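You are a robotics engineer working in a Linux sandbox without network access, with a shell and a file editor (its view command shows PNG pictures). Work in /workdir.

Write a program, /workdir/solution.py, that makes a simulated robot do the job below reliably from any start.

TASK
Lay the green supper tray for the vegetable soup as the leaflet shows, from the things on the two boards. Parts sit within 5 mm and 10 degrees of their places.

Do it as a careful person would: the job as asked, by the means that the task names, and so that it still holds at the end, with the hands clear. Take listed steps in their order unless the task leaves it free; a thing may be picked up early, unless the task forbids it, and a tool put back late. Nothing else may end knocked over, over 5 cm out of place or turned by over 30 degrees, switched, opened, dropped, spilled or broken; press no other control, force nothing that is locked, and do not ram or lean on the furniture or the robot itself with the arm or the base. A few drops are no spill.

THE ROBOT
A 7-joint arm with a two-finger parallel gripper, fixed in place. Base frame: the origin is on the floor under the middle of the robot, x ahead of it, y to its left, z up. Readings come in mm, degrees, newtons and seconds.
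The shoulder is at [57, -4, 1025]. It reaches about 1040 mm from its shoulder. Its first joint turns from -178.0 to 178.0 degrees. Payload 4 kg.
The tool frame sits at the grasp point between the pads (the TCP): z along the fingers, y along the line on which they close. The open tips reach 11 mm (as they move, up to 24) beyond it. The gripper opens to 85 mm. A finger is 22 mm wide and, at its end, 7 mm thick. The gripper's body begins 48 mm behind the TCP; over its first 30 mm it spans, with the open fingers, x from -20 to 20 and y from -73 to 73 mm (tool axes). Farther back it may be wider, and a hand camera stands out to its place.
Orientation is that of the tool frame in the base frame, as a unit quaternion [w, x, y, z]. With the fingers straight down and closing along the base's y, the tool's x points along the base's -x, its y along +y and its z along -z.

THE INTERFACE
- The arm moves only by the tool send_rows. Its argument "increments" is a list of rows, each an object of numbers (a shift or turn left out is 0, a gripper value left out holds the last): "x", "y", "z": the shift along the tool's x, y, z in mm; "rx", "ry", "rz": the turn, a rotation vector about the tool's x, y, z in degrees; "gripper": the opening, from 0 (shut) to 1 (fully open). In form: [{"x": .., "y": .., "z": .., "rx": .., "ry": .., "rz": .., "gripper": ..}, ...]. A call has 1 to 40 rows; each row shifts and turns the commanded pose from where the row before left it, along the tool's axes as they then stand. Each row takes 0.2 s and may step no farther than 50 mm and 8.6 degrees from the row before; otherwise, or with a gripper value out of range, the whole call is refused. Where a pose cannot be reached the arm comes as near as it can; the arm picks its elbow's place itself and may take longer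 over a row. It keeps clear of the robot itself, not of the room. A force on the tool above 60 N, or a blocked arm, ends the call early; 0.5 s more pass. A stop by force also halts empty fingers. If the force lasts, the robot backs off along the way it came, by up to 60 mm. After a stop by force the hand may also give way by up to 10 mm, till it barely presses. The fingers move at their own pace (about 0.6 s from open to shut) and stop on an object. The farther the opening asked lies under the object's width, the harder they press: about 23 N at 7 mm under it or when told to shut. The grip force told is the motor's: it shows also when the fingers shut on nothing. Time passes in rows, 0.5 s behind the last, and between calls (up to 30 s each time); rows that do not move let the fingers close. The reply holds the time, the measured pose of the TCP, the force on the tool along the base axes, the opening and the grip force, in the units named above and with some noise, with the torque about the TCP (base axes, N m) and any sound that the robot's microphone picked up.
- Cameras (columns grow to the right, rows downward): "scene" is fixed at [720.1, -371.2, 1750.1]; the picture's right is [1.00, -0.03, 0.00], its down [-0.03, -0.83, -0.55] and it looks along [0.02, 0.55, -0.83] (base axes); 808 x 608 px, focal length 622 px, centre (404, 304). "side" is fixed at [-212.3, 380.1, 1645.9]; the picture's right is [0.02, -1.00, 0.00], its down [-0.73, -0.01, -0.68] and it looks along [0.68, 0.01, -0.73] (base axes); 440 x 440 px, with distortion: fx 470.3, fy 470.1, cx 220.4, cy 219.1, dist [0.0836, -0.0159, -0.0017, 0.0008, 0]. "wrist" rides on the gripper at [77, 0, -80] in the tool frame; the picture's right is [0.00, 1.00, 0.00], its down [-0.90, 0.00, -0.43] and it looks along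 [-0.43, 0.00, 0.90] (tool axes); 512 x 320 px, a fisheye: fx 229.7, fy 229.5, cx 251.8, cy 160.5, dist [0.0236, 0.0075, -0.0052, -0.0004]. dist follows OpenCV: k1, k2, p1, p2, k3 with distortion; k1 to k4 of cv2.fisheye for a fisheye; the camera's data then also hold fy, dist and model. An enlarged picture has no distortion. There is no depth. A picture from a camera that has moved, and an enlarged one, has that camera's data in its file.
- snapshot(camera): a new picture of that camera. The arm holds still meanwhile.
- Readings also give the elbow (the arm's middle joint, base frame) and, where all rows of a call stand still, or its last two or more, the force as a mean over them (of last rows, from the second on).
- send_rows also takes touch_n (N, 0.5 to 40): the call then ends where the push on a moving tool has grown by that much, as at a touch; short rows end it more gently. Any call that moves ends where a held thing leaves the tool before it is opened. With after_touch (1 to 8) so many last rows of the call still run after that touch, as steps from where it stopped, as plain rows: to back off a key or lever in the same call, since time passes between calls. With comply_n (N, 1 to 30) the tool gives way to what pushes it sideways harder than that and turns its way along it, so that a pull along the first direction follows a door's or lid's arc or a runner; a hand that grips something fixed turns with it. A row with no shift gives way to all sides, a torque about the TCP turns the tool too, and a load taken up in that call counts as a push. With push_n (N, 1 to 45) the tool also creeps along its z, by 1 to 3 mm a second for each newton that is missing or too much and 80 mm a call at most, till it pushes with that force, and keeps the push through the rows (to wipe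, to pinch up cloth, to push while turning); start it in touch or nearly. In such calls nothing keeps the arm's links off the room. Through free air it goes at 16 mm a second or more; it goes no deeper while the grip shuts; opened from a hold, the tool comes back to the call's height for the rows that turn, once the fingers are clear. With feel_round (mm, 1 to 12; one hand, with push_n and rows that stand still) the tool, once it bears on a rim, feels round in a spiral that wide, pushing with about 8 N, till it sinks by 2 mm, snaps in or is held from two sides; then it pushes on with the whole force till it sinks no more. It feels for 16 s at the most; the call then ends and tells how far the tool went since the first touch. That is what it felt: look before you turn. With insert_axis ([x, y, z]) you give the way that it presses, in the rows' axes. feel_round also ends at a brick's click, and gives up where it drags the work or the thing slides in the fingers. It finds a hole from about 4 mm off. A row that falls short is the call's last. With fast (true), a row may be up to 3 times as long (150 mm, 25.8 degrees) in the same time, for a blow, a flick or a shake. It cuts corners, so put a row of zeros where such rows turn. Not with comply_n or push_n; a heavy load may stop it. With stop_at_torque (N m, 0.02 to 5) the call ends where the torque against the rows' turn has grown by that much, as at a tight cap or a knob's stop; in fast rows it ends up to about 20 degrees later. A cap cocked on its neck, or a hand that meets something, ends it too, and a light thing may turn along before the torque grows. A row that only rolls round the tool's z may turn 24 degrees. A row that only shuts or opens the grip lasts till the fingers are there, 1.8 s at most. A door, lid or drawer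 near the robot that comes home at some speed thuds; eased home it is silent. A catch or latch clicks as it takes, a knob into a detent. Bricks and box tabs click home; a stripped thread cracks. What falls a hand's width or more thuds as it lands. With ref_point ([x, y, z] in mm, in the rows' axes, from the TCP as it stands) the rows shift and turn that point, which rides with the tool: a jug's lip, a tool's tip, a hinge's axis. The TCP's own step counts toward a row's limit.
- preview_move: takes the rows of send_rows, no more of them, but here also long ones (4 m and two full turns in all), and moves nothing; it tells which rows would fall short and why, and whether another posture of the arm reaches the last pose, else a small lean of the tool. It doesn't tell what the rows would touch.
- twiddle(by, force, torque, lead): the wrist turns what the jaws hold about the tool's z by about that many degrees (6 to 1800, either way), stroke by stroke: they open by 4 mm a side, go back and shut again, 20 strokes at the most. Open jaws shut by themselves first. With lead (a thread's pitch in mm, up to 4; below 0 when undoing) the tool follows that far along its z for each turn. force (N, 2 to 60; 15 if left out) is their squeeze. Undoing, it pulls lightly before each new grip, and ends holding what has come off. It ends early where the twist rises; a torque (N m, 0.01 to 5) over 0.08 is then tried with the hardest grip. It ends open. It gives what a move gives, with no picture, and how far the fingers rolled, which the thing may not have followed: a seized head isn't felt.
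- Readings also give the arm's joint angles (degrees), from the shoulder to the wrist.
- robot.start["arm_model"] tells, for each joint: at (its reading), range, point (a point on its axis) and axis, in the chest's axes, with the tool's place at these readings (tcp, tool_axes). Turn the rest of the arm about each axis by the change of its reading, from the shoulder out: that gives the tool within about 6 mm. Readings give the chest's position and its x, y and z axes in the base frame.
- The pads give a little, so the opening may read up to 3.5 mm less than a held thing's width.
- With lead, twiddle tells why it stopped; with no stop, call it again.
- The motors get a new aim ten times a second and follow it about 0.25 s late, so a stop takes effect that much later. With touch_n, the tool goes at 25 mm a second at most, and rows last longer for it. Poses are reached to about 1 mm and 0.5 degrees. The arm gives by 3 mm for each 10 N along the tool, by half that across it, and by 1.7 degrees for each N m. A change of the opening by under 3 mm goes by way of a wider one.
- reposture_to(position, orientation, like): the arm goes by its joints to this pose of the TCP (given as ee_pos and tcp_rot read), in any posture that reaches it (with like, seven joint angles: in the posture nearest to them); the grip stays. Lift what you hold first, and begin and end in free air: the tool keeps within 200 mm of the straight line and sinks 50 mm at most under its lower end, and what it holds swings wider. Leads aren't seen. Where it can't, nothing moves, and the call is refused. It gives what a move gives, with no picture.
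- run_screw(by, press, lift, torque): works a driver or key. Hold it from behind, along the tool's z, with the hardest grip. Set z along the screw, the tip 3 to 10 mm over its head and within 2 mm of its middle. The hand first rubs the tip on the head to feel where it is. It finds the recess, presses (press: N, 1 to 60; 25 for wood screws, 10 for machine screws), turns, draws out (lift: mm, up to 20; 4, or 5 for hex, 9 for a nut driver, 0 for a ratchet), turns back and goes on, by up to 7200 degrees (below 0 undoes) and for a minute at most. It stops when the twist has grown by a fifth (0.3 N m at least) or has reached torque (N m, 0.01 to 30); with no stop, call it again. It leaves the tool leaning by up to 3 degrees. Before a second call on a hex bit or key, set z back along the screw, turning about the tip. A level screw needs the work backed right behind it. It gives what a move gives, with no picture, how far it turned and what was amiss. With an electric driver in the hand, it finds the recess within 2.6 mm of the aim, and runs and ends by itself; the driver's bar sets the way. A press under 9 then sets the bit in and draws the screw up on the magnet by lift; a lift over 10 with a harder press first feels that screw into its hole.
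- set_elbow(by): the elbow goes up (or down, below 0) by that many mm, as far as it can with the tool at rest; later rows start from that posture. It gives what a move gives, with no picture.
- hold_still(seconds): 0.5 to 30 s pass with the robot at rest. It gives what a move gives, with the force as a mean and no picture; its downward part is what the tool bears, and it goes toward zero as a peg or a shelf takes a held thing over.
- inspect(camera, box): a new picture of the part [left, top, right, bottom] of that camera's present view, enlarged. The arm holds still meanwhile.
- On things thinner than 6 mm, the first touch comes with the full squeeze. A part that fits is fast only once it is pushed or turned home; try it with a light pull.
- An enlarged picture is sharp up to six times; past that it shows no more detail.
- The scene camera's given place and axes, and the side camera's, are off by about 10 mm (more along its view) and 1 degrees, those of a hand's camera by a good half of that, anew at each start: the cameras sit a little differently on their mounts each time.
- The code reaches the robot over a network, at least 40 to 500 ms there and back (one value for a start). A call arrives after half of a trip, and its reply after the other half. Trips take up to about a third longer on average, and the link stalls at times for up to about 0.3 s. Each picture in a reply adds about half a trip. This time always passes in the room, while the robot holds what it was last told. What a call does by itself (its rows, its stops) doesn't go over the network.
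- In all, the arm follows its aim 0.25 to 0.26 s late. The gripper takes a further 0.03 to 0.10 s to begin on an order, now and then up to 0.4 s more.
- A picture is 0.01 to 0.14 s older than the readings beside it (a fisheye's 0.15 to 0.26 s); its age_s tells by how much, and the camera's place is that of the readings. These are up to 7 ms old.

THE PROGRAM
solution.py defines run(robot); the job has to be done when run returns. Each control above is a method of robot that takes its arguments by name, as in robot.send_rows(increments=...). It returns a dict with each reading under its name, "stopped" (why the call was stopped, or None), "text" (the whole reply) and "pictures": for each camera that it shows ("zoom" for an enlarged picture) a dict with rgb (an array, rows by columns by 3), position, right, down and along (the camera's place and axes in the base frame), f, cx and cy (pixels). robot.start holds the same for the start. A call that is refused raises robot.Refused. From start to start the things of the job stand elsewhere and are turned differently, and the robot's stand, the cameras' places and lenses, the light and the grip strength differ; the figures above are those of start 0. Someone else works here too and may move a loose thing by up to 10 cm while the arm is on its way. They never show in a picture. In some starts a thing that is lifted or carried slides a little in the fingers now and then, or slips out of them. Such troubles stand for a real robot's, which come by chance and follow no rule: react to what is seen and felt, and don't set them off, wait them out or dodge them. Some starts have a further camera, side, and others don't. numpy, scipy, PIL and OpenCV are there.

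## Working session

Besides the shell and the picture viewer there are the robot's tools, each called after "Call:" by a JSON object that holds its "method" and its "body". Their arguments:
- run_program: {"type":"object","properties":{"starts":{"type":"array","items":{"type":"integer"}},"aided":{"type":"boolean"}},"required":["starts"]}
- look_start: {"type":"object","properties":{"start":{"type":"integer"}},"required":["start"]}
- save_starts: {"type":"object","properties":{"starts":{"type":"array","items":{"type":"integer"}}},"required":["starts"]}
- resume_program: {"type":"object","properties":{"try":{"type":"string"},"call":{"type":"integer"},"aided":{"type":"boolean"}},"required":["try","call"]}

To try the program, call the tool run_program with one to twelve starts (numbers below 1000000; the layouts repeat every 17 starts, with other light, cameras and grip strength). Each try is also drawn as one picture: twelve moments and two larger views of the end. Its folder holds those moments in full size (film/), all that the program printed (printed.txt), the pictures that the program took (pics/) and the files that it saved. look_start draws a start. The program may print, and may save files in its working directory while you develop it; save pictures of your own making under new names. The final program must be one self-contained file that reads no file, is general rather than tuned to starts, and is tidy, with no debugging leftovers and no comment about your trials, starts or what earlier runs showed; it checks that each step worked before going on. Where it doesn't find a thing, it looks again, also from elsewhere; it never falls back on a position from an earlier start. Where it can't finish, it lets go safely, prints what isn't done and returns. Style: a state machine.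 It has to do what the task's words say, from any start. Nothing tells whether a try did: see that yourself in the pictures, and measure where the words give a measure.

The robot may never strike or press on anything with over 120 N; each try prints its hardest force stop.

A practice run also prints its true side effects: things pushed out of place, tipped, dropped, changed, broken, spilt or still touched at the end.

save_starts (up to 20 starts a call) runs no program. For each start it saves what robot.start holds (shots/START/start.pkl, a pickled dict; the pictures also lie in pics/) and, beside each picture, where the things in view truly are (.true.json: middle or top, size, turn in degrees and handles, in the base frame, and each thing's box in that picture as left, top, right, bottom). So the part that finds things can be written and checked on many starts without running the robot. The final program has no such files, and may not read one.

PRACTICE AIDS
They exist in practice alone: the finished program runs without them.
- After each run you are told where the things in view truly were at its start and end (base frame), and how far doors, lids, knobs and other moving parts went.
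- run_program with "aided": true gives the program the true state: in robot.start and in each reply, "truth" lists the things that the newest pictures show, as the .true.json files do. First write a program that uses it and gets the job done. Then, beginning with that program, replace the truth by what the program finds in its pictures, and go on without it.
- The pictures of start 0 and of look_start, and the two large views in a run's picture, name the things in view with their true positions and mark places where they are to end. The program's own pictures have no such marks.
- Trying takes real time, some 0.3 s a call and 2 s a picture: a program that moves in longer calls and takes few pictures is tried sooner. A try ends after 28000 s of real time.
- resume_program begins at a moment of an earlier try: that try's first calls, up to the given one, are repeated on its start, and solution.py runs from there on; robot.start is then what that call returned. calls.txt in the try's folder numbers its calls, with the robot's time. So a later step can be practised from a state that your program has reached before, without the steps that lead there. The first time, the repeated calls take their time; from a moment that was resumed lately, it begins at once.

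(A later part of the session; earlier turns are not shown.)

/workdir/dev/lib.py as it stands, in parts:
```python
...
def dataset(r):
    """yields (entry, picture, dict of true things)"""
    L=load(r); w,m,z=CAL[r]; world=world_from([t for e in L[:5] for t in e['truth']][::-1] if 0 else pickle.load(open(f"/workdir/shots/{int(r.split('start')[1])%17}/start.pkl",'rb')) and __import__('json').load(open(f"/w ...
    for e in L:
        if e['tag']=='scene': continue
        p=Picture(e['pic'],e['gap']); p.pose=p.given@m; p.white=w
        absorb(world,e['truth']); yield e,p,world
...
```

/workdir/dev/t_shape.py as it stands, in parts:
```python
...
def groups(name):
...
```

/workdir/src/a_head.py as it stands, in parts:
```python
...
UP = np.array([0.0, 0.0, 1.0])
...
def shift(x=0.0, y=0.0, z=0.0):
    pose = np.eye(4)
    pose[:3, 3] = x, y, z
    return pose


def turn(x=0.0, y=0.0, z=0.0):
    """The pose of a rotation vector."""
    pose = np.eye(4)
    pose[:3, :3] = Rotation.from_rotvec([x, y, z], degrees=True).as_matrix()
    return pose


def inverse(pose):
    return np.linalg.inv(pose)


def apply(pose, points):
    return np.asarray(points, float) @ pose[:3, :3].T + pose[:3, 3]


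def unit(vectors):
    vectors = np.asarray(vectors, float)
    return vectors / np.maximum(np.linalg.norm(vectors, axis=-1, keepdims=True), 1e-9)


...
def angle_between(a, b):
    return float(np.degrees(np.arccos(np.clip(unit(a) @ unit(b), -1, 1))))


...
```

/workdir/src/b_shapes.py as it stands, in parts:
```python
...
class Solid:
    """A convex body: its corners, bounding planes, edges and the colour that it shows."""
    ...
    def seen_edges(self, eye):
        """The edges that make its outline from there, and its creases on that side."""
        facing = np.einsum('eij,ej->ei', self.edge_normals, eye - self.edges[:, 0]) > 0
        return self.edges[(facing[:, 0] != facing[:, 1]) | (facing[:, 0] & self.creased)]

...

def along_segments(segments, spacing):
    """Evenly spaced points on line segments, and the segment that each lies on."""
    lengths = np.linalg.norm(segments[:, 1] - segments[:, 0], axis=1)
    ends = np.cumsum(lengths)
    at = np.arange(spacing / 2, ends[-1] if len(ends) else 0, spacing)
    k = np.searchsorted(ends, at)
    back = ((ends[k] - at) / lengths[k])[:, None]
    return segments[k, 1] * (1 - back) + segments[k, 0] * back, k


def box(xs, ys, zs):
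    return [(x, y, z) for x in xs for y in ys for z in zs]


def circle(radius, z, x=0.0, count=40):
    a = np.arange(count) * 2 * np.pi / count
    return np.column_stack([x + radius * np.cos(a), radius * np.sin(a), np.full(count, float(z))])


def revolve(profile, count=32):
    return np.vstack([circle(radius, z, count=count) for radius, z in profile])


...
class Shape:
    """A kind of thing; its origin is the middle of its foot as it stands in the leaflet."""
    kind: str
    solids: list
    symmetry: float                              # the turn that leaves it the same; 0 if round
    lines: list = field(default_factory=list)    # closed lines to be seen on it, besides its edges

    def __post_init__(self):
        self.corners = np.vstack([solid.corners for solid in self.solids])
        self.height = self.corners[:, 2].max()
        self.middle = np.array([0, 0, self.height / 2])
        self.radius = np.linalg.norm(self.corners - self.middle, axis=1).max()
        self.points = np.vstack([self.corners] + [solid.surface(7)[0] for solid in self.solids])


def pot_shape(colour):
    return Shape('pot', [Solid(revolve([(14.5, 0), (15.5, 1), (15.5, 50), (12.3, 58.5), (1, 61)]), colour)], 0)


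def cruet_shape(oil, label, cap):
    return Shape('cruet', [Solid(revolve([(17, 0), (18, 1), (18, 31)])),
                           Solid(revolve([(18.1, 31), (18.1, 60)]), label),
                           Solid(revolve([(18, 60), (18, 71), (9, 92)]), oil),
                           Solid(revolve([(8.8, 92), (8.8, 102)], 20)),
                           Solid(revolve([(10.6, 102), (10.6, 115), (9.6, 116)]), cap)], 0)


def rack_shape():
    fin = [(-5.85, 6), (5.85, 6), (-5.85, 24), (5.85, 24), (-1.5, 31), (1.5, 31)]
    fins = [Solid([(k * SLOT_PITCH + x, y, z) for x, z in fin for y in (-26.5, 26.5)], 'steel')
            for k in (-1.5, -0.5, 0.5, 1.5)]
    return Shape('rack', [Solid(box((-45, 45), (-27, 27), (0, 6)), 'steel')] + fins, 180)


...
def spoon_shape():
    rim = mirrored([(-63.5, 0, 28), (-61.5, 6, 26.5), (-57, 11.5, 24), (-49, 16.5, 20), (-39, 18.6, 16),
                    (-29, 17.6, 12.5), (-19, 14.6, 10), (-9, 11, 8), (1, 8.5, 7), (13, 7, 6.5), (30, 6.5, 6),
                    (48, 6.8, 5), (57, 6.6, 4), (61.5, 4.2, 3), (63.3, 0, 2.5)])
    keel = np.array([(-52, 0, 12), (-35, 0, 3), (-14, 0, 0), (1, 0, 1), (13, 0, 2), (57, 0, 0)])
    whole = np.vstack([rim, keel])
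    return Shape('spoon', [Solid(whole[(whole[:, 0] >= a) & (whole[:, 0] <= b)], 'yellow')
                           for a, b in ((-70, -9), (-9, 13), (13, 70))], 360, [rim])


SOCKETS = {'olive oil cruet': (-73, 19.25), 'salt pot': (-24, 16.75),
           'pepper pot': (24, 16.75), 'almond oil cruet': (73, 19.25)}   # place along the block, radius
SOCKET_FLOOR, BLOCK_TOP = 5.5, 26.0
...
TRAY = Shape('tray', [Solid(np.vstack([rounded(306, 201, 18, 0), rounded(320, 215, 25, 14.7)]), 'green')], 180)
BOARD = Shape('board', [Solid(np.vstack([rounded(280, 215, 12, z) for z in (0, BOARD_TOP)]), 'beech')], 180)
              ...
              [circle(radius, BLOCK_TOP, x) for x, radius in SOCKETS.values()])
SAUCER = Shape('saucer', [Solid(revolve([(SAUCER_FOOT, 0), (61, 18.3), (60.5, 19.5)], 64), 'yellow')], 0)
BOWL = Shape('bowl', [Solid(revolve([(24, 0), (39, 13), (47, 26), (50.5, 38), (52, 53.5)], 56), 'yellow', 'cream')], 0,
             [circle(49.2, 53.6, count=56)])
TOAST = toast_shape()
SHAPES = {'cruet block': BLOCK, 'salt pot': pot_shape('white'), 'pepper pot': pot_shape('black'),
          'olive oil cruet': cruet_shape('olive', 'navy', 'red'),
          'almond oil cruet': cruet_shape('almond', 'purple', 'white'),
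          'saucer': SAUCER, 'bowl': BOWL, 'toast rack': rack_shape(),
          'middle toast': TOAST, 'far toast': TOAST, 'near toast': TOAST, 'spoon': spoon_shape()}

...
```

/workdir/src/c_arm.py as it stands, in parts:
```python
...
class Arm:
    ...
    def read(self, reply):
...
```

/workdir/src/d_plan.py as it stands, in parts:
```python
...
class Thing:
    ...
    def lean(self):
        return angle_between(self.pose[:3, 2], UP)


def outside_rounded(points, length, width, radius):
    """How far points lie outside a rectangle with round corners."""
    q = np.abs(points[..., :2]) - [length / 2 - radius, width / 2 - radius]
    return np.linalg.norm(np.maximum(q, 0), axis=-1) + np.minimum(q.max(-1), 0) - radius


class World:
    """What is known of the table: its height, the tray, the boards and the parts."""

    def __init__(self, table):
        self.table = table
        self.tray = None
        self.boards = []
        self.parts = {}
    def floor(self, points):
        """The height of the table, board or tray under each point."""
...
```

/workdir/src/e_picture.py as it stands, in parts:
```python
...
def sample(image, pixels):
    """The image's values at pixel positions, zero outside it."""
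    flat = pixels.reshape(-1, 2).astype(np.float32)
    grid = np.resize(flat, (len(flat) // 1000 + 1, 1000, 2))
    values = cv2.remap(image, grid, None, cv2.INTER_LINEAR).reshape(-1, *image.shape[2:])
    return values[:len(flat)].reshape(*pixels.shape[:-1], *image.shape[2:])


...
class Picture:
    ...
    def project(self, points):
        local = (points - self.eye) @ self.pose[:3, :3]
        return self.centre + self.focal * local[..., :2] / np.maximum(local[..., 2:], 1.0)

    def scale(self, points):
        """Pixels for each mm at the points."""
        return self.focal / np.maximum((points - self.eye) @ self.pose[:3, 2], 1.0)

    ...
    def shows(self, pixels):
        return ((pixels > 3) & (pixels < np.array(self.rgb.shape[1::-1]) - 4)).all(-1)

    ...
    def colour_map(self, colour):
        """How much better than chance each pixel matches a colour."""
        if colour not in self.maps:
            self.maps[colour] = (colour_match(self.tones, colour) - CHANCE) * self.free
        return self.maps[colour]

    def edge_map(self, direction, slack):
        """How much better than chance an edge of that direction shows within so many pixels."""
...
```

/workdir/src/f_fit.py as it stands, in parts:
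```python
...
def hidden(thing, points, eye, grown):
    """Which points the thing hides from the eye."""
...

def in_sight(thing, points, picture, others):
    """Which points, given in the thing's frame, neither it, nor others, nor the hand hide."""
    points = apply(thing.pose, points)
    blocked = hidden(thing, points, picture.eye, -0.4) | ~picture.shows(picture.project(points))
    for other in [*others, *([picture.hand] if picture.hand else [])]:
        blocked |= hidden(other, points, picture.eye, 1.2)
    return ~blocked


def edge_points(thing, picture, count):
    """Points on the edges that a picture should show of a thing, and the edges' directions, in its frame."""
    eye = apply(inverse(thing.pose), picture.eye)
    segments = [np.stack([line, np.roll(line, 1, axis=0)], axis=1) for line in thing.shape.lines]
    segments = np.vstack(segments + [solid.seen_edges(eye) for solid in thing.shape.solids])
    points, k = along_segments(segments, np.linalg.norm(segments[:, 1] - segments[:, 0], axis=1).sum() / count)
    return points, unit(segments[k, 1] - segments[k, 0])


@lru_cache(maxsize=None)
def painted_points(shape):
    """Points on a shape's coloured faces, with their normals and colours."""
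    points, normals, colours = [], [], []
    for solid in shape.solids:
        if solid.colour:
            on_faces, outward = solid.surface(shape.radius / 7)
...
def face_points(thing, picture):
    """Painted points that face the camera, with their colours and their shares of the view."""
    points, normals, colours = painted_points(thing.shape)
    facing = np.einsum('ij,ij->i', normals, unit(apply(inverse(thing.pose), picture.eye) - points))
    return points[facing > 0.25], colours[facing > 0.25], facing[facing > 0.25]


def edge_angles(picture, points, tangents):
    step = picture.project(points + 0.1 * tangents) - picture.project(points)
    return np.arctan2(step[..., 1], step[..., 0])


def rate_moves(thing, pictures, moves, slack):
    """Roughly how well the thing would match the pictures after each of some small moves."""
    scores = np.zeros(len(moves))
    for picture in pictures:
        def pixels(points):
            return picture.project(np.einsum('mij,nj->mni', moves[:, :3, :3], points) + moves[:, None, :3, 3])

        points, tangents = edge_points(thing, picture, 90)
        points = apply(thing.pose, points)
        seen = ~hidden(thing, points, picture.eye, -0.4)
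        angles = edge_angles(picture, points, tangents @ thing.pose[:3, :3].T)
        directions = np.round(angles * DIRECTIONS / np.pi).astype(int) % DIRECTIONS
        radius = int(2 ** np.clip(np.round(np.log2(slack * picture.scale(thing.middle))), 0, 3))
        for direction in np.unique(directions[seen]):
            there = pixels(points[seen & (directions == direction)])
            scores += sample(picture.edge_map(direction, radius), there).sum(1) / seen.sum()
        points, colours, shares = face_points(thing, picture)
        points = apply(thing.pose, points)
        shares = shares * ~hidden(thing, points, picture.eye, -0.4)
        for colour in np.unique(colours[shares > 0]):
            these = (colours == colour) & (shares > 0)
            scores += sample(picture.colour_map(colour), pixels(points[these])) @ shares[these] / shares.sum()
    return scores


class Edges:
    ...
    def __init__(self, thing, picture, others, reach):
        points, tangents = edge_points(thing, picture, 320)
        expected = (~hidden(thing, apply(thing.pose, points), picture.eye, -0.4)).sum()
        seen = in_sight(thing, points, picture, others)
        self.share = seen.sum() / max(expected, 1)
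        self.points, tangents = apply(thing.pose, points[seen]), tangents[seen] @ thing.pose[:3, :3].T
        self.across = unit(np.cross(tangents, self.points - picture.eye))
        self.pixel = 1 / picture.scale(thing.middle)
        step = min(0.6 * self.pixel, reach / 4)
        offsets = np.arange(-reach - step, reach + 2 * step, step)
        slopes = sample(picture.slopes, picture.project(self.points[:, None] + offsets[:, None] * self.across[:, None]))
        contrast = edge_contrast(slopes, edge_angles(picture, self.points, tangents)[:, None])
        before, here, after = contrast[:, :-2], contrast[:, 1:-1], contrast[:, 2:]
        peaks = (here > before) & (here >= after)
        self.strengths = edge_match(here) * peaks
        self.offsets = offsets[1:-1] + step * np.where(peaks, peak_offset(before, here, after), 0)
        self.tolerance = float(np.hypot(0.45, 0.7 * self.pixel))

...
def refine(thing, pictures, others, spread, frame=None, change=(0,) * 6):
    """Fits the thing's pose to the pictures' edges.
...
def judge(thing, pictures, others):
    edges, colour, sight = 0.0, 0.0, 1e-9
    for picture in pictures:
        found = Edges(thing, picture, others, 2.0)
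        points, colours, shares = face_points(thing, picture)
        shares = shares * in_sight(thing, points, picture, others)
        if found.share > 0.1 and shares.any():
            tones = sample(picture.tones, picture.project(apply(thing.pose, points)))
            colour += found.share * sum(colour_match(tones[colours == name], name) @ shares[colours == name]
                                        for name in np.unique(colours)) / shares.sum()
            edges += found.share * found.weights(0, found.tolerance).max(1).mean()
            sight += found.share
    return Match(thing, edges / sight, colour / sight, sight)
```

View /workdir/pics/a.png

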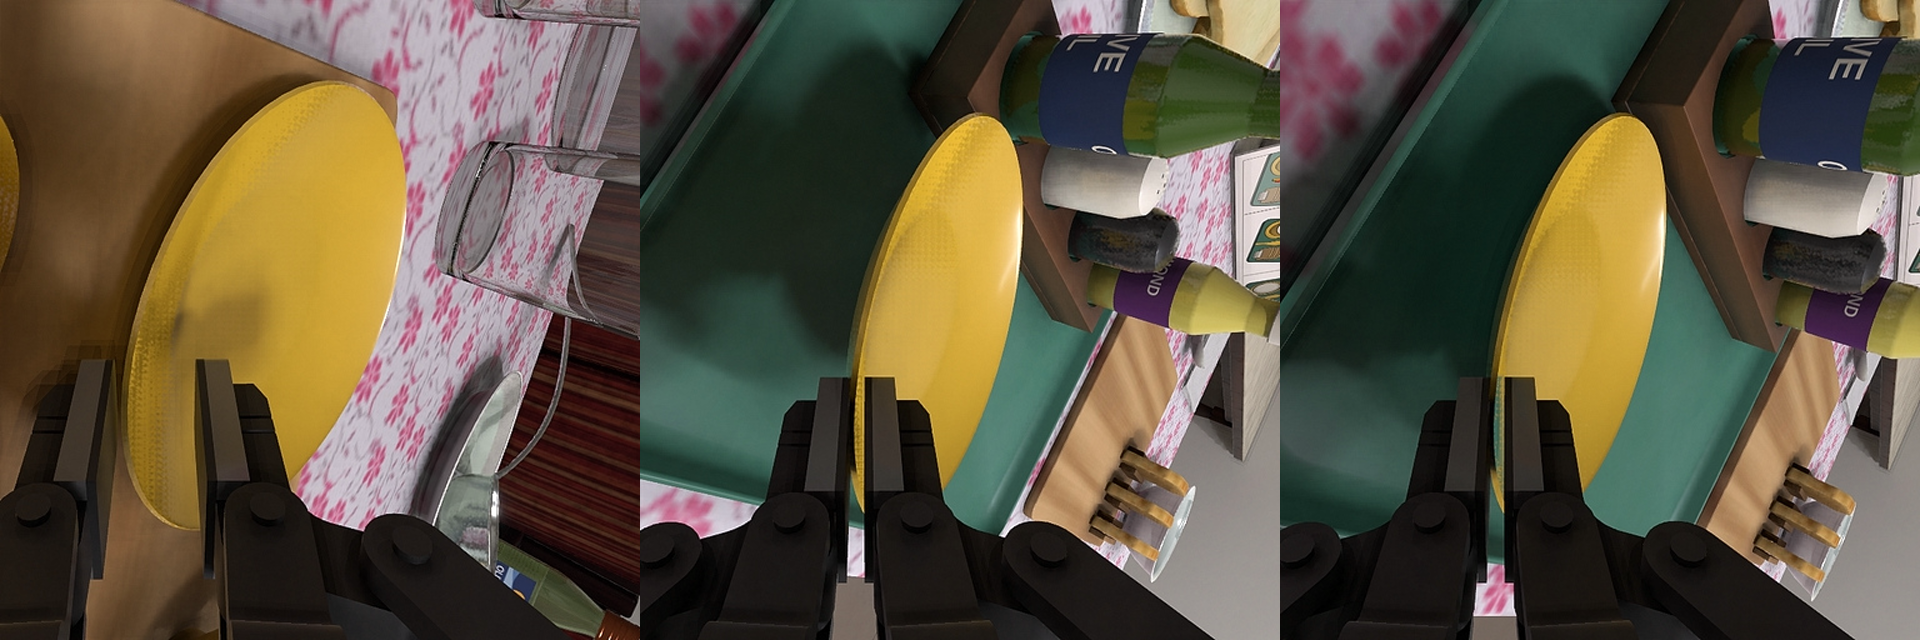

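```bash
cd /workdir; python - <<'E'
p='src/f_fit.py'; s=open(p).read()
a=s.index("def edge_points"); b=s.index("@lru_cache")
s=s[:a]+'''def edge_points(thing, picture, count):
    """Evenly spread points on the edges that a picture should show of a thing, and the edges' directions."""
    eye = apply(inverse(thing.pose), picture.eye)
    segments = [np.stack([line, np.roll(line, 1, axis=0)], axis=1) for line in thing.shape.lines]
    segments += [solid.seen_edges(eye) for solid in thing.shape.solids if thing.shape.outlined]
    starts, ends = apply(thing.pose, np.vstack(segments)).transpose(1, 0, 2)
    lengths = np.linalg.norm(np.cross(ends - starts, unit(starts - picture.eye)), axis=1)
    lengths *= lengths > 0.3 * np.linalg.norm(ends - starts, axis=1)
    at = (np.arange(count) + 0.5) / count * lengths.sum()
    k = np.searchsorted(np.cumsum(lengths), at)
    back = ((np.cumsum(lengths)[k] - at) / lengths[k])[:, None]
    return ends[k] * (1 - back) + starts[k] * back, unit(ends[k] - starts[k])


'''+s[b:]
s=s.replace('''def in_sight(thing, points, picture, others):
    """Which points, given in the thing's frame, neither it, nor others, nor the hand hide."""
    points = apply(thing.pose, points)
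    blocked = hidden(thing, points, picture.eye, -0.4) | ~picture.shows(picture.project(points))
''','''def in_sight(points, picture, others):
    """Which points are in the picture, with neither the hand nor the other things before them."""
    blocked = ~picture.shows(picture.project(points))
''')
s=s.replace('''    back = ((np.cumsum(lengths)[k] - at) / lengths[k])[:, None]
    return ends[k] * (1 - back) + starts[k] * back, unit(ends[k] - starts[k])
''','''    back = ((np.cumsum(lengths)[k] - at) / lengths[k])[:, None]
    points = ends[k] * (1 - back) + starts[k] * back
    front = ~hidden(thing, points, picture.eye, -0.4)
    return points[front], unit(ends[k] - starts[k])[front]
''')
s=s.replace('''    facing = np.einsum('ij,ij->i', normals, unit(apply(inverse(thing.pose), picture.eye) - points))
    return points[facing > 0.25], colours[facing > 0.25], facing[facing > 0.25]
''','''    points = apply(thing.pose, points)
    facing = np.einsum('ij,ij->i', normals @ thing.pose[:3, :3].T, unit(picture.eye - points))
    front = facing > 0.25
    front[front] = ~hidden(thing, points[front], picture.eye, -0.4)
    return points[front], colours[front], facing[front] / max(facing[front].sum(), 1e-9)
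''')
a=s.index("        points, tangents = edge_points(thing, picture, 90)"); b=s.index("    return scores")
s=s[:a]+'''        points, tangents = edge_points(thing, picture, 90)
        directions = np.round(edge_angles(picture, points, tangents) * DIRECTIONS / np.pi).astype(int) % DIRECTIONS
        radius = int(2 ** np.clip(np.round(np.log2(slack * picture.scale(thing.middle))), 0, 3))
        for direction in np.unique(directions):
            there = pixels(points[directions == direction])
            scores += sample(picture.edge_map(direction, radius), there).sum(1) / len(points)
        points, colours, shares = face_points(thing, picture)
        for colour in np.unique(colours):
            there = pixels(points[colours == colour])
            scores += sample(picture.colour_map(colour), there) @ shares[colours == colour]
'''+s[b:]
s=s.replace('''        expected = (~hidden(thing, apply(thing.pose, points), picture.eye, -0.4)).sum()
        seen = in_sight(thing, points, picture, others)
        self.share = seen.sum() / max(expected, 1)
        self.points, tangents = apply(thing.pose, points[seen]), tangents[seen] @ thing.pose[:3, :3].T
''','''        seen = in_sight(points, picture, others)
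        self.share = seen.sum() / max(len(seen), 1)
        self.points, tangents = points[seen], tangents[seen]
''')
s=s.replace("shares * in_sight(thing, points, picture, others)","shares * in_sight(points, picture, others)")
s=s.replace("picture.project(apply(thing.pose, points)))\n            colour +=","picture.project(points))\n            colour +=")
open(p,'w').write(s)
p='src/b_shapes.py'; s=open(p).read()
a=s.index("def along_segments"); b=s.index("def box(")
s=s[:a]+s[b:]
s=s.replace("""besides its edges
""","""besides its edges
    outlined: bool = True                        # whether its solids' edges are to be seen
""")
s=s.replace("(13, 70))], 360, [rim])","(13, 70))], 360, [rim], outlined=False)")
s=s.replace("(61, 18.3), (60.5, 19.5)]","(60.9, 16.6), (60.3, 17.9)]")
open(p,'w').write(s)
E
cat > dev/t_shape2.py <<'E'
from dev.t_shape import *
def pot(c): return lambda f,r,z1,r2,z2,h: Shape('pot',[Solid(revolve([(f,0),(r,1),(r,z1),(r2,z2),(1,h)]),c)],0)
def cruet(r,l0,l1,z1,rn,zn,rc,zc,h): return Shape('cruet',[Solid(revolve([(r-1,0),(r,1),(r,l0)])),Solid(revolve([(r+.1,l0),(r+.1,l1)]),'navy'),Solid(revolve([(r,l1),(r,z1),(rn,zn)]),'olive'),Solid(revolve([(rn-.2,zn),(rn-.2,zc)],20)),Solid(revolve([(rc,zc),(rc,h-1),(rc-1,h)]),'red')],0)
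def bowl(r,z,ri,zi,r3): return Shape('bowl',[Solid(revolve([(24,0),(39,13),(47,26),(r3,38),(r,z)],56),'yellow','cream')],0,[circle(ri,z+zi,count=56)])
def rack(L,W,zb,fw,z1,rw,h,fy):
    fin=[(-fw,zb),(fw,zb),(-fw,z1),(fw,z1),(-rw,h),(rw,h)]
    return Shape('rack',[Solid(box((-L,L),(-W,W),(0,zb)),'steel')]+[Solid([(k*25.5+x,y,z) for x,z in fin for y in (-fy,fy)],'steel') for k in (-1.5,-.5,.5,1.5)],180)
def toast(a,b,zb,t,h): 
    half=[(a,0),(b,zb),(43,h-7),(37,h-3),(20,h-.7),(0,h)]
    return Shape('toast',[Solid([(s*x,y,z) for x,z in half for s in (-1,1) for y in (-t,t)],'toast')],180)
def saucer(f,r,z,r2,dz): return Shape('saucer',[Solid(revolve([(f,0),(r,z),(r2,z+dz)],64),'yellow')],0)
def block(L,W,h,r1,r2,x1,x2): return Shape('block',[Solid(box((-L,L),(-W,W),(0,h)),'walnut')],180,[circle(r,h,x) for x,r in ((-x1,r1),(x1,r1),(-x2,r2),(x2,r2))])
J={'salt pot':(pot('white'),[14.5,15.5,50,12.3,58.5,61]),'pepper pot':(pot('black'),[14.5,15.5,50,12.3,58.5,61]),'olive oil cruet':(cruet,[18,31,60,71,9,92,10.6,102,116]),'almond oil cruet':(cruet,[18,31,60,71,9,92,10.6,102,116]),
'bowl':(bowl,[52,53.5,49.2,.1,50.5]),'toast rack':(rack,[45,27,6,5.85,24,1.5,31,26.5]),'middle toast':(toast,[45.5,47.5,45,5.4,58]),'saucer':(saucer,[31,60.9,16.6,60.3,1.3]),'cruet block':(block,[100,27,26,19.25,16.75,73,24])}
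for name in sys.argv[1:]:
    mk,x=J[name]; x=np.array(x,float); G=groups(name)[:5]
    def fit(x):
        sh=mk(*x); return [refine(replace(g[0][1],shape=sh),[q[0] for q in g],g[0][2],(5,5,1,0,0,5*bool(sh.symmetry))) for g in G]
    def sc(x,F):
        sh=mk(*x); return np.mean([judge(replace(f,shape=sh),[q[0] for q in g],g[0][2]).edges for f,g in zip(F,G)])
    F=fit(x); s0=best=sc(x,F)
    for st in (1,.5,.25):
        for i in range(len(x)):
            for sg in (1,-1):
                for _ in range(4):
                    y=x.copy(); y[i]+=sg*st; v=sc(y,F)
                    if v<best+.002: break
                    x,best=y,v
        F=fit(x); best=sc(x,F)
    print(name,round(s0,3),round(best,3),x,'dz',np.mean([f.pose[2,3]-g[0][1].pose[2,3] for f,g in zip(F,G)]).round(2),flush=True)
E
export OMP_NUM_THREADS=1; (python -m dev.t_shape2 "salt pot" "olive oil cruet" bowl "middle toast" "cruet block" & python -m dev.t_shape2 "pepper pot" "almond oil cruet" "toast rack" saucer; wait)
```

```text
salt pot 0.762 0.788 [14.5  15.5  50.   12.55 58.5  61.  ] dz -0.21
pepper pot 0.779 0.786 [14.5  15.5  50.   12.55 58.5  61.  ] dz -0.33
olive oil cruet 0.713 0.768 [ 18.   33.   60.5  70.    9.   91.   10.6 102.  115.5] dz 0.34
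almond oil cruet 0.675 0.758 [ 18.    33.25  60.    71.     9.    91.5   11.1  101.5  116.  ] dz 0.25
bowl 0.827 0.839 [52.  53.5 49.2  0.1 49.5] dz 0.55
toast rack 0.594 0.686 [45.   26.75  6.    6.1  23.5   1.75 31.   26.  ] dz 0.64
middle toast 0.639 0.639 [45.5 47.5 45.   5.4 58. ] dz -0.87
saucer 0.826 0.826 [31.  60.9 16.6 60.3  1.3] dz -0.37
cruet block 0.858 0.858 [100.    27.    26.    19.25  16.75  73.    24.  ] dz -0.51
```

```bash
cd /workdir; python - <<'E'
p='src/b_shapes.py'; s=open(p).read()
s=s.replace("(12.3, 58.5)","(12.5, 58.5)")
s=s.replace("(18, 1), (18, 31)]","(18, 1), (18, 33)]").replace("[(18.1, 31), (18.1, 60)]","[(18.1, 33), (18.1, 60.3)]").replace("[(18, 60), (18, 71), (9, 92)]","[(18, 60.3), (18, 70.5), (9, 91.3)]").replace("[(8.8, 92), (8.8, 102)]","[(8.8, 91.3), (8.8, 102)]").replace("[(10.6, 102), (10.6, 115), (9.6, 116)]","[(10.8, 102), (10.8, 115), (9.8, 116)]")
s=s.replace("(50.5, 38)","(49.7, 38)")
s=s.replace("[(-5.85, 6), (5.85, 6), (-5.85, 24), (5.85, 24), (-1.5, 31), (1.5, 31)]","[(-6, 6), (6, 6), (-6, 23.7), (6, 23.7), (-1.7, 31), (1.7, 31)]").replace("(-26.5, 26.5)","(-26.1, 26.1)").replace("box((-45, 45), (-27, 27), (0, 6))","box((-45, 45), (-26.8, 26.8), (0, 6))")
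open(p,'w').write(s)
p='src/f_fit.py'; s=open(p).read()
s=s.replace("np.einsum('mij,nj->mni', moves[:, :3, :3], points)","points @ moves[:, :3, :3].transpose(0, 2, 1)")
s+='''

def moves_of(changes, frame):
    """moved_by for many changes at once."""
    moves = np.tile(np.eye(4), (len(changes), 1, 1))
    moves[:, :3, :3] = Rotation.from_rotvec(changes[:, 3:], degrees=True).as_matrix()
    moves[:, :3, 3] = changes[:, :3]
    return frame @ moves @ inverse(frame)


def grid(*axes):
    return np.stack(np.meshgrid(*axes, indexing='ij'), -1).reshape(-1, len(axes)).astype(float)


def home_in(thing, pictures, step):
    """Slides and turns a resting thing to where it matches best, in ever smaller steps."""
    near = np.arange(-2, 3)
    while step > 2:
        step /= 2
        spins = near * np.degrees(step / thing.shape.radius) if thing.turns else [0]
        moves = moves_of(grid(near * step, near * step, [0], [0], [0], spins), shift(*thing.middle))
        thing = replace(thing, pose=moves[rate_moves(thing, pictures, moves, step).argmax()] @ thing.pose)
    return thing


def search(thing, pictures, others, floor, centre, radius, keep=6):
    """The best matches of a thing that rests, turned anyhow, within a radius of the centre."""
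    step = max(5.0, thing.shape.radius / 8)
    spins = np.arange(0, thing.period, np.degrees(step / thing.shape.radius)) if thing.turns else [0]
    tiles = int(np.ceil(radius / max(90, thing.shape.radius)))
    half = radius / tiles
    inner = grid(*[np.arange(step / 2 - half, half, step)] * 2, [0])
    middle = thing.middle
    rise = middle[2] - apply(thing.pose, thing.shape.corners)[:, 2].min()
    seeds = []
    for tile in grid(*[np.arange(half - radius, radius, 2 * half)] * 2, [0]) + centre:
        spots = tile + inner
        spots[:, 2] = floor(spots) + rise
        tile[2] = np.median(spots[:, 2])
        showing = [picture for picture in pictures if picture.shows(picture.project(spots)).mean() > 0.2]
        moves = moves_of(np.pad(spots - tile, ((0, 0), (0, 3))), np.eye(4))
        for spin in spins:
            trial = replace(thing, pose=shift(*tile) @ turn(z=spin) @ shift(*-middle) @ thing.pose)
            scores = rate_moves(trial, showing, moves, step / 2)
            seeds += [(scores[k], spots[k], moves[k] @ trial.pose) for k in np.argsort(-scores)[:20]]
    chosen, matches = [], []
    for score, spot, pose in sorted(seeds, key=lambda seed: -seed[0]):
        if score > 0 and len(chosen) < keep and all(np.linalg.norm(spot - other) > 2 * step for other in chosen):
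            chosen.append(spot)
            trial = home_in(replace(thing, pose=pose), pictures, step)
            matches.append(judge(refine(trial, pictures, others, trial.sliding), pictures, others))
    return sorted(matches, key=lambda match: -match.evidence)
'''
open(p,'w').write(s)
p='src/d_plan.py'; s=open(p).read()
s=s.replace('''        return angle_between(self.pose[:3, 2], UP)
''','''        return angle_between(self.pose[:3, 2], UP)

    @property
    def period(self):
        """The turn about the upright that leaves it looking the same."""
        return self.shape.symmetry if self.lean < 45 else 360

    @property
    def turns(self):
        return self.period > 0

    @property
    def sliding(self):
        """The spread of a fit in which it stays flat on its support."""
        return 5, 5, 0, 0, 0, 5 * self.turns
''')
open(p,'w').write(s)
E
cat > dev/t_search.py <<'E'
from dev.lib import *
for r in SURVEYS[int(sys.argv[1])::int(sys.argv[2])]:
    D=list(dataset(r)); P=[d[1] for d in D]; w=D[-1][2]; print(r[-7:]); flat=lambda s:np.full(len(s),730.)
    def rep(n,M,T,t):
        err=lambda m:min(np.linalg.norm(m.thing.middle-q.middle) for q in T)
        g=[m for m in M if err(m)<4]; b=[m for m in M if err(m)>=4]; f=lambda m:f'e{m.edges:.2f} c{m.colour:.2f} s{m.sight:.1f} ev{m.evidence:.2f} d{err(m):.1f}'
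        print(f'  {n:17s}{time.time()-t:4.1f}s',len(g),f(g[-1]) if g else 'MISSED','|',f(b[0]) if b else '', 'BAD' if b and (not g or b[0].evidence>g[-1].evidence) else '',flush=True)
    t=time.time(); rep('tray',search(Thing('tray',TRAY,np.eye(4)),P[:5],[],flat,w.tray.middle+[40,30,0],190,3),[w.tray],t)
    t=time.time(); rep('board',search(Thing('b',BOARD,np.eye(4)),P[:5],[],flat,w.tray.middle,520,5),w.boards,t)
    for n in SHAPES:
        if n in ('far toast','near toast'): continue
        t=time.time(); M=[]
        for b,pp in zip(w.boards,([P[4],P[5]],[P[1],P[6]])): M+=search(Thing(n,SHAPES[n],np.eye(4)),pp,[],w.floor,b.middle,170,6 if 'middle' in n else 3)
        rep(n,sorted(M,key=lambda m:-m.evidence),[q for q in w.parts.values() if q.shape is SHAPES[n]],t)
E
export OMP_NUM_THREADS=1; (python -m dev.t_search 0 6 > /tmp/a.txt & python -m dev.t_search 8 6 > /tmp/b.txt; wait); cat /tmp/a.txt /tmp/b.txt
```

```text
start22
  tray              3.7s 3 e0.57 c0.91 s3.5 ev1.93 d1.8 |  
  board             5.6s 2 e0.63 c0.51 s2.6 ev0.97 d0.4 | e0.39 c0.41 s3.0 ev0.25 d33.7 
  cruet block       2.6s 1 e0.85 c0.75 s2.0 ev1.47 d0.2 | e0.48 c0.67 s2.0 ev0.64 d46.9 
  salt pot          0.7s 0 MISSED | e0.27 c0.84 s2.0 ev0.44 d540.9 BAD
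  pepper pot        0.6s 2 e0.65 c0.57 s2.0 ev0.85 d1.3 | e0.35 c0.82 s0.9 ev0.25 d655.0 
  olive oil cruet   0.6s 3 e0.67 c0.78 s2.0 ev1.15 d0.8 | e0.22 c0.21 s1.6 ev-0.35 d486.3 
  almond oil cruet  0.6s 1 e0.69 c0.91 s2.0 ev1.36 d0.9 | e0.67 c0.06 s2.0 ev0.28 d99.4 
  saucer            0.6s 3 e0.88 c0.90 s1.9 ev1.62 d0.6 | e0.21 c0.18 s1.9 ev-0.46 d878.4 
  bowl              0.6s 3 e0.77 c0.80 s2.0 ev1.37 d0.1 | e0.16 c0.79 s1.6 ev0.12 d653.5 
  toast rack        6.8s 3 e0.59 c0.75 s1.9 ev0.90 d0.7 | e0.15 c0.83 s1.8 ev0.17 d593.9 
  middle toast      7.3s 6 e0.59 c0.64 s1.7 ev0.70 d2.7 | e0.36 c0.40 s1.8 ev0.08 d809.9 
  spoon             6.4s 1 e0.93 c0.78 s1.4 ev1.18 d2.5 | e0.13 c0.91 s2.0 ev0.24 d129.0 
start29
  tray              3.9s 3 e0.60 c0.91 s3.6 ev2.07 d1.0 |  
  board             7.5s 2 e0.59 c0.51 s2.6 ev0.88 d1.3 | e0.45 c0.45 s3.0 ev0.48 d45.3 
  cruet block       3.5s 1 e0.81 c0.75 s2.0 ev1.41 d0.7 | e0.47 c0.68 s2.0 ev0.65 d46.1 
  salt pot          0.7s 0 MISSED | e0.24 c0.84 s2.0 ev0.37 d557.8 BAD
  pepper pot        0.7s 1 e0.62 c0.63 s2.0 ev0.87 d0.9 | e0.23 c0.73 s1.4 ev0.16 d650.9 
  olive oil cruet   0.7s 3 e0.63 c0.78 s2.0 ev1.08 d0.4 | e0.18 c0.44 s1.3 ev-0.14 d584.2 
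  almond oil cruet  0.7s 1 e0.69 c0.90 s2.0 ev1.34 d0.9 | e0.63 c0.07 s2.0 ev0.24 d98.6 
  saucer            0.6s 3 e0.84 c0.90 s1.9 ev1.55 d0.7 | e0.20 c0.20 s1.9 ev-0.45 d879.5 
  bowl              0.6s 3 e0.75 c0.80 s2.0 ev1.33 d0.9 | e0.18 c0.81 s1.7 ev0.18 d658.1 
  toast rack        5.2s 2 e0.56 c0.72 s1.9 ev0.81 d1.3 | e0.30 c0.73 s1.9 ev0.34 d8.6 
  middle toast      4.0s 6 e0.60 c0.66 s1.7 ev0.76 d1.1 | e0.16 c0.43 s2.0 ev-0.29 d799.9 
  spoon             6.2s 0 MISSED | e0.14 c0.94 s2.0 ev0.28 d126.0 BAD
start31
  tray              3.7s 2 e0.62 c0.91 s3.6 ev2.16 d1.0 | e0.30 c0.89 s3.6 ev0.98 d8.5 
  board             5.6s 1 e0.60 c0.53 s2.5 ev0.90 d0.2 | e0.45 c0.44 s2.9 ev0.46 d46.3 
  cruet block       2.6s 1 e0.85 c0.79 s2.0 ev1.54 d0.3 | e0.48 c0.70 s2.0 ev0.67 d47.0 
  salt pot          0.7s 0 MISSED | e0.26 c0.83 s2.0 ev0.38 d580.2 BAD
  pepper pot        0.7s 1 e0.65 c0.66 s2.0 ev0.96 d0.8 | e0.25 c0.57 s2.0 ev0.06 d646.3 
  olive oil cruet   0.6s 2 e0.66 c0.79 s2.0 ev1.15 d1.0 | e0.72 c0.15 s2.0 ev0.50 d98.6 
  almond oil cruet  0.6s 1 e0.72 c0.90 s2.0 ev1.39 d0.6 | e0.66 c0.08 s2.0 ev0.29 d99.8 
  saucer            0.6s 3 e0.86 c0.88 s2.0 ev1.65 d0.8 | e0.19 c0.19 s1.9 ev-0.49 d900.1 
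  bowl              0.6s 3 e0.75 c0.82 s1.9 ev1.31 d0.9 | e0.13 c0.76 s1.6 ev0.05 d668.5 
  toast rack        6.7s 2 e0.59 c0.78 s1.9 ev0.92 d0.6 | e0.32 c0.81 s1.8 ev0.44 d9.6 
  middle toast      7.3s 6 e0.62 c0.69 s1.6 ev0.78 d2.2 | e0.30 c0.40 s1.8 ev-0.03 d870.1 
  spoon             6.7s 1 e0.86 c0.78 s1.5 ev1.13 d1.6 | e0.23 c0.73 s2.0 ev0.21 d108.9 
```

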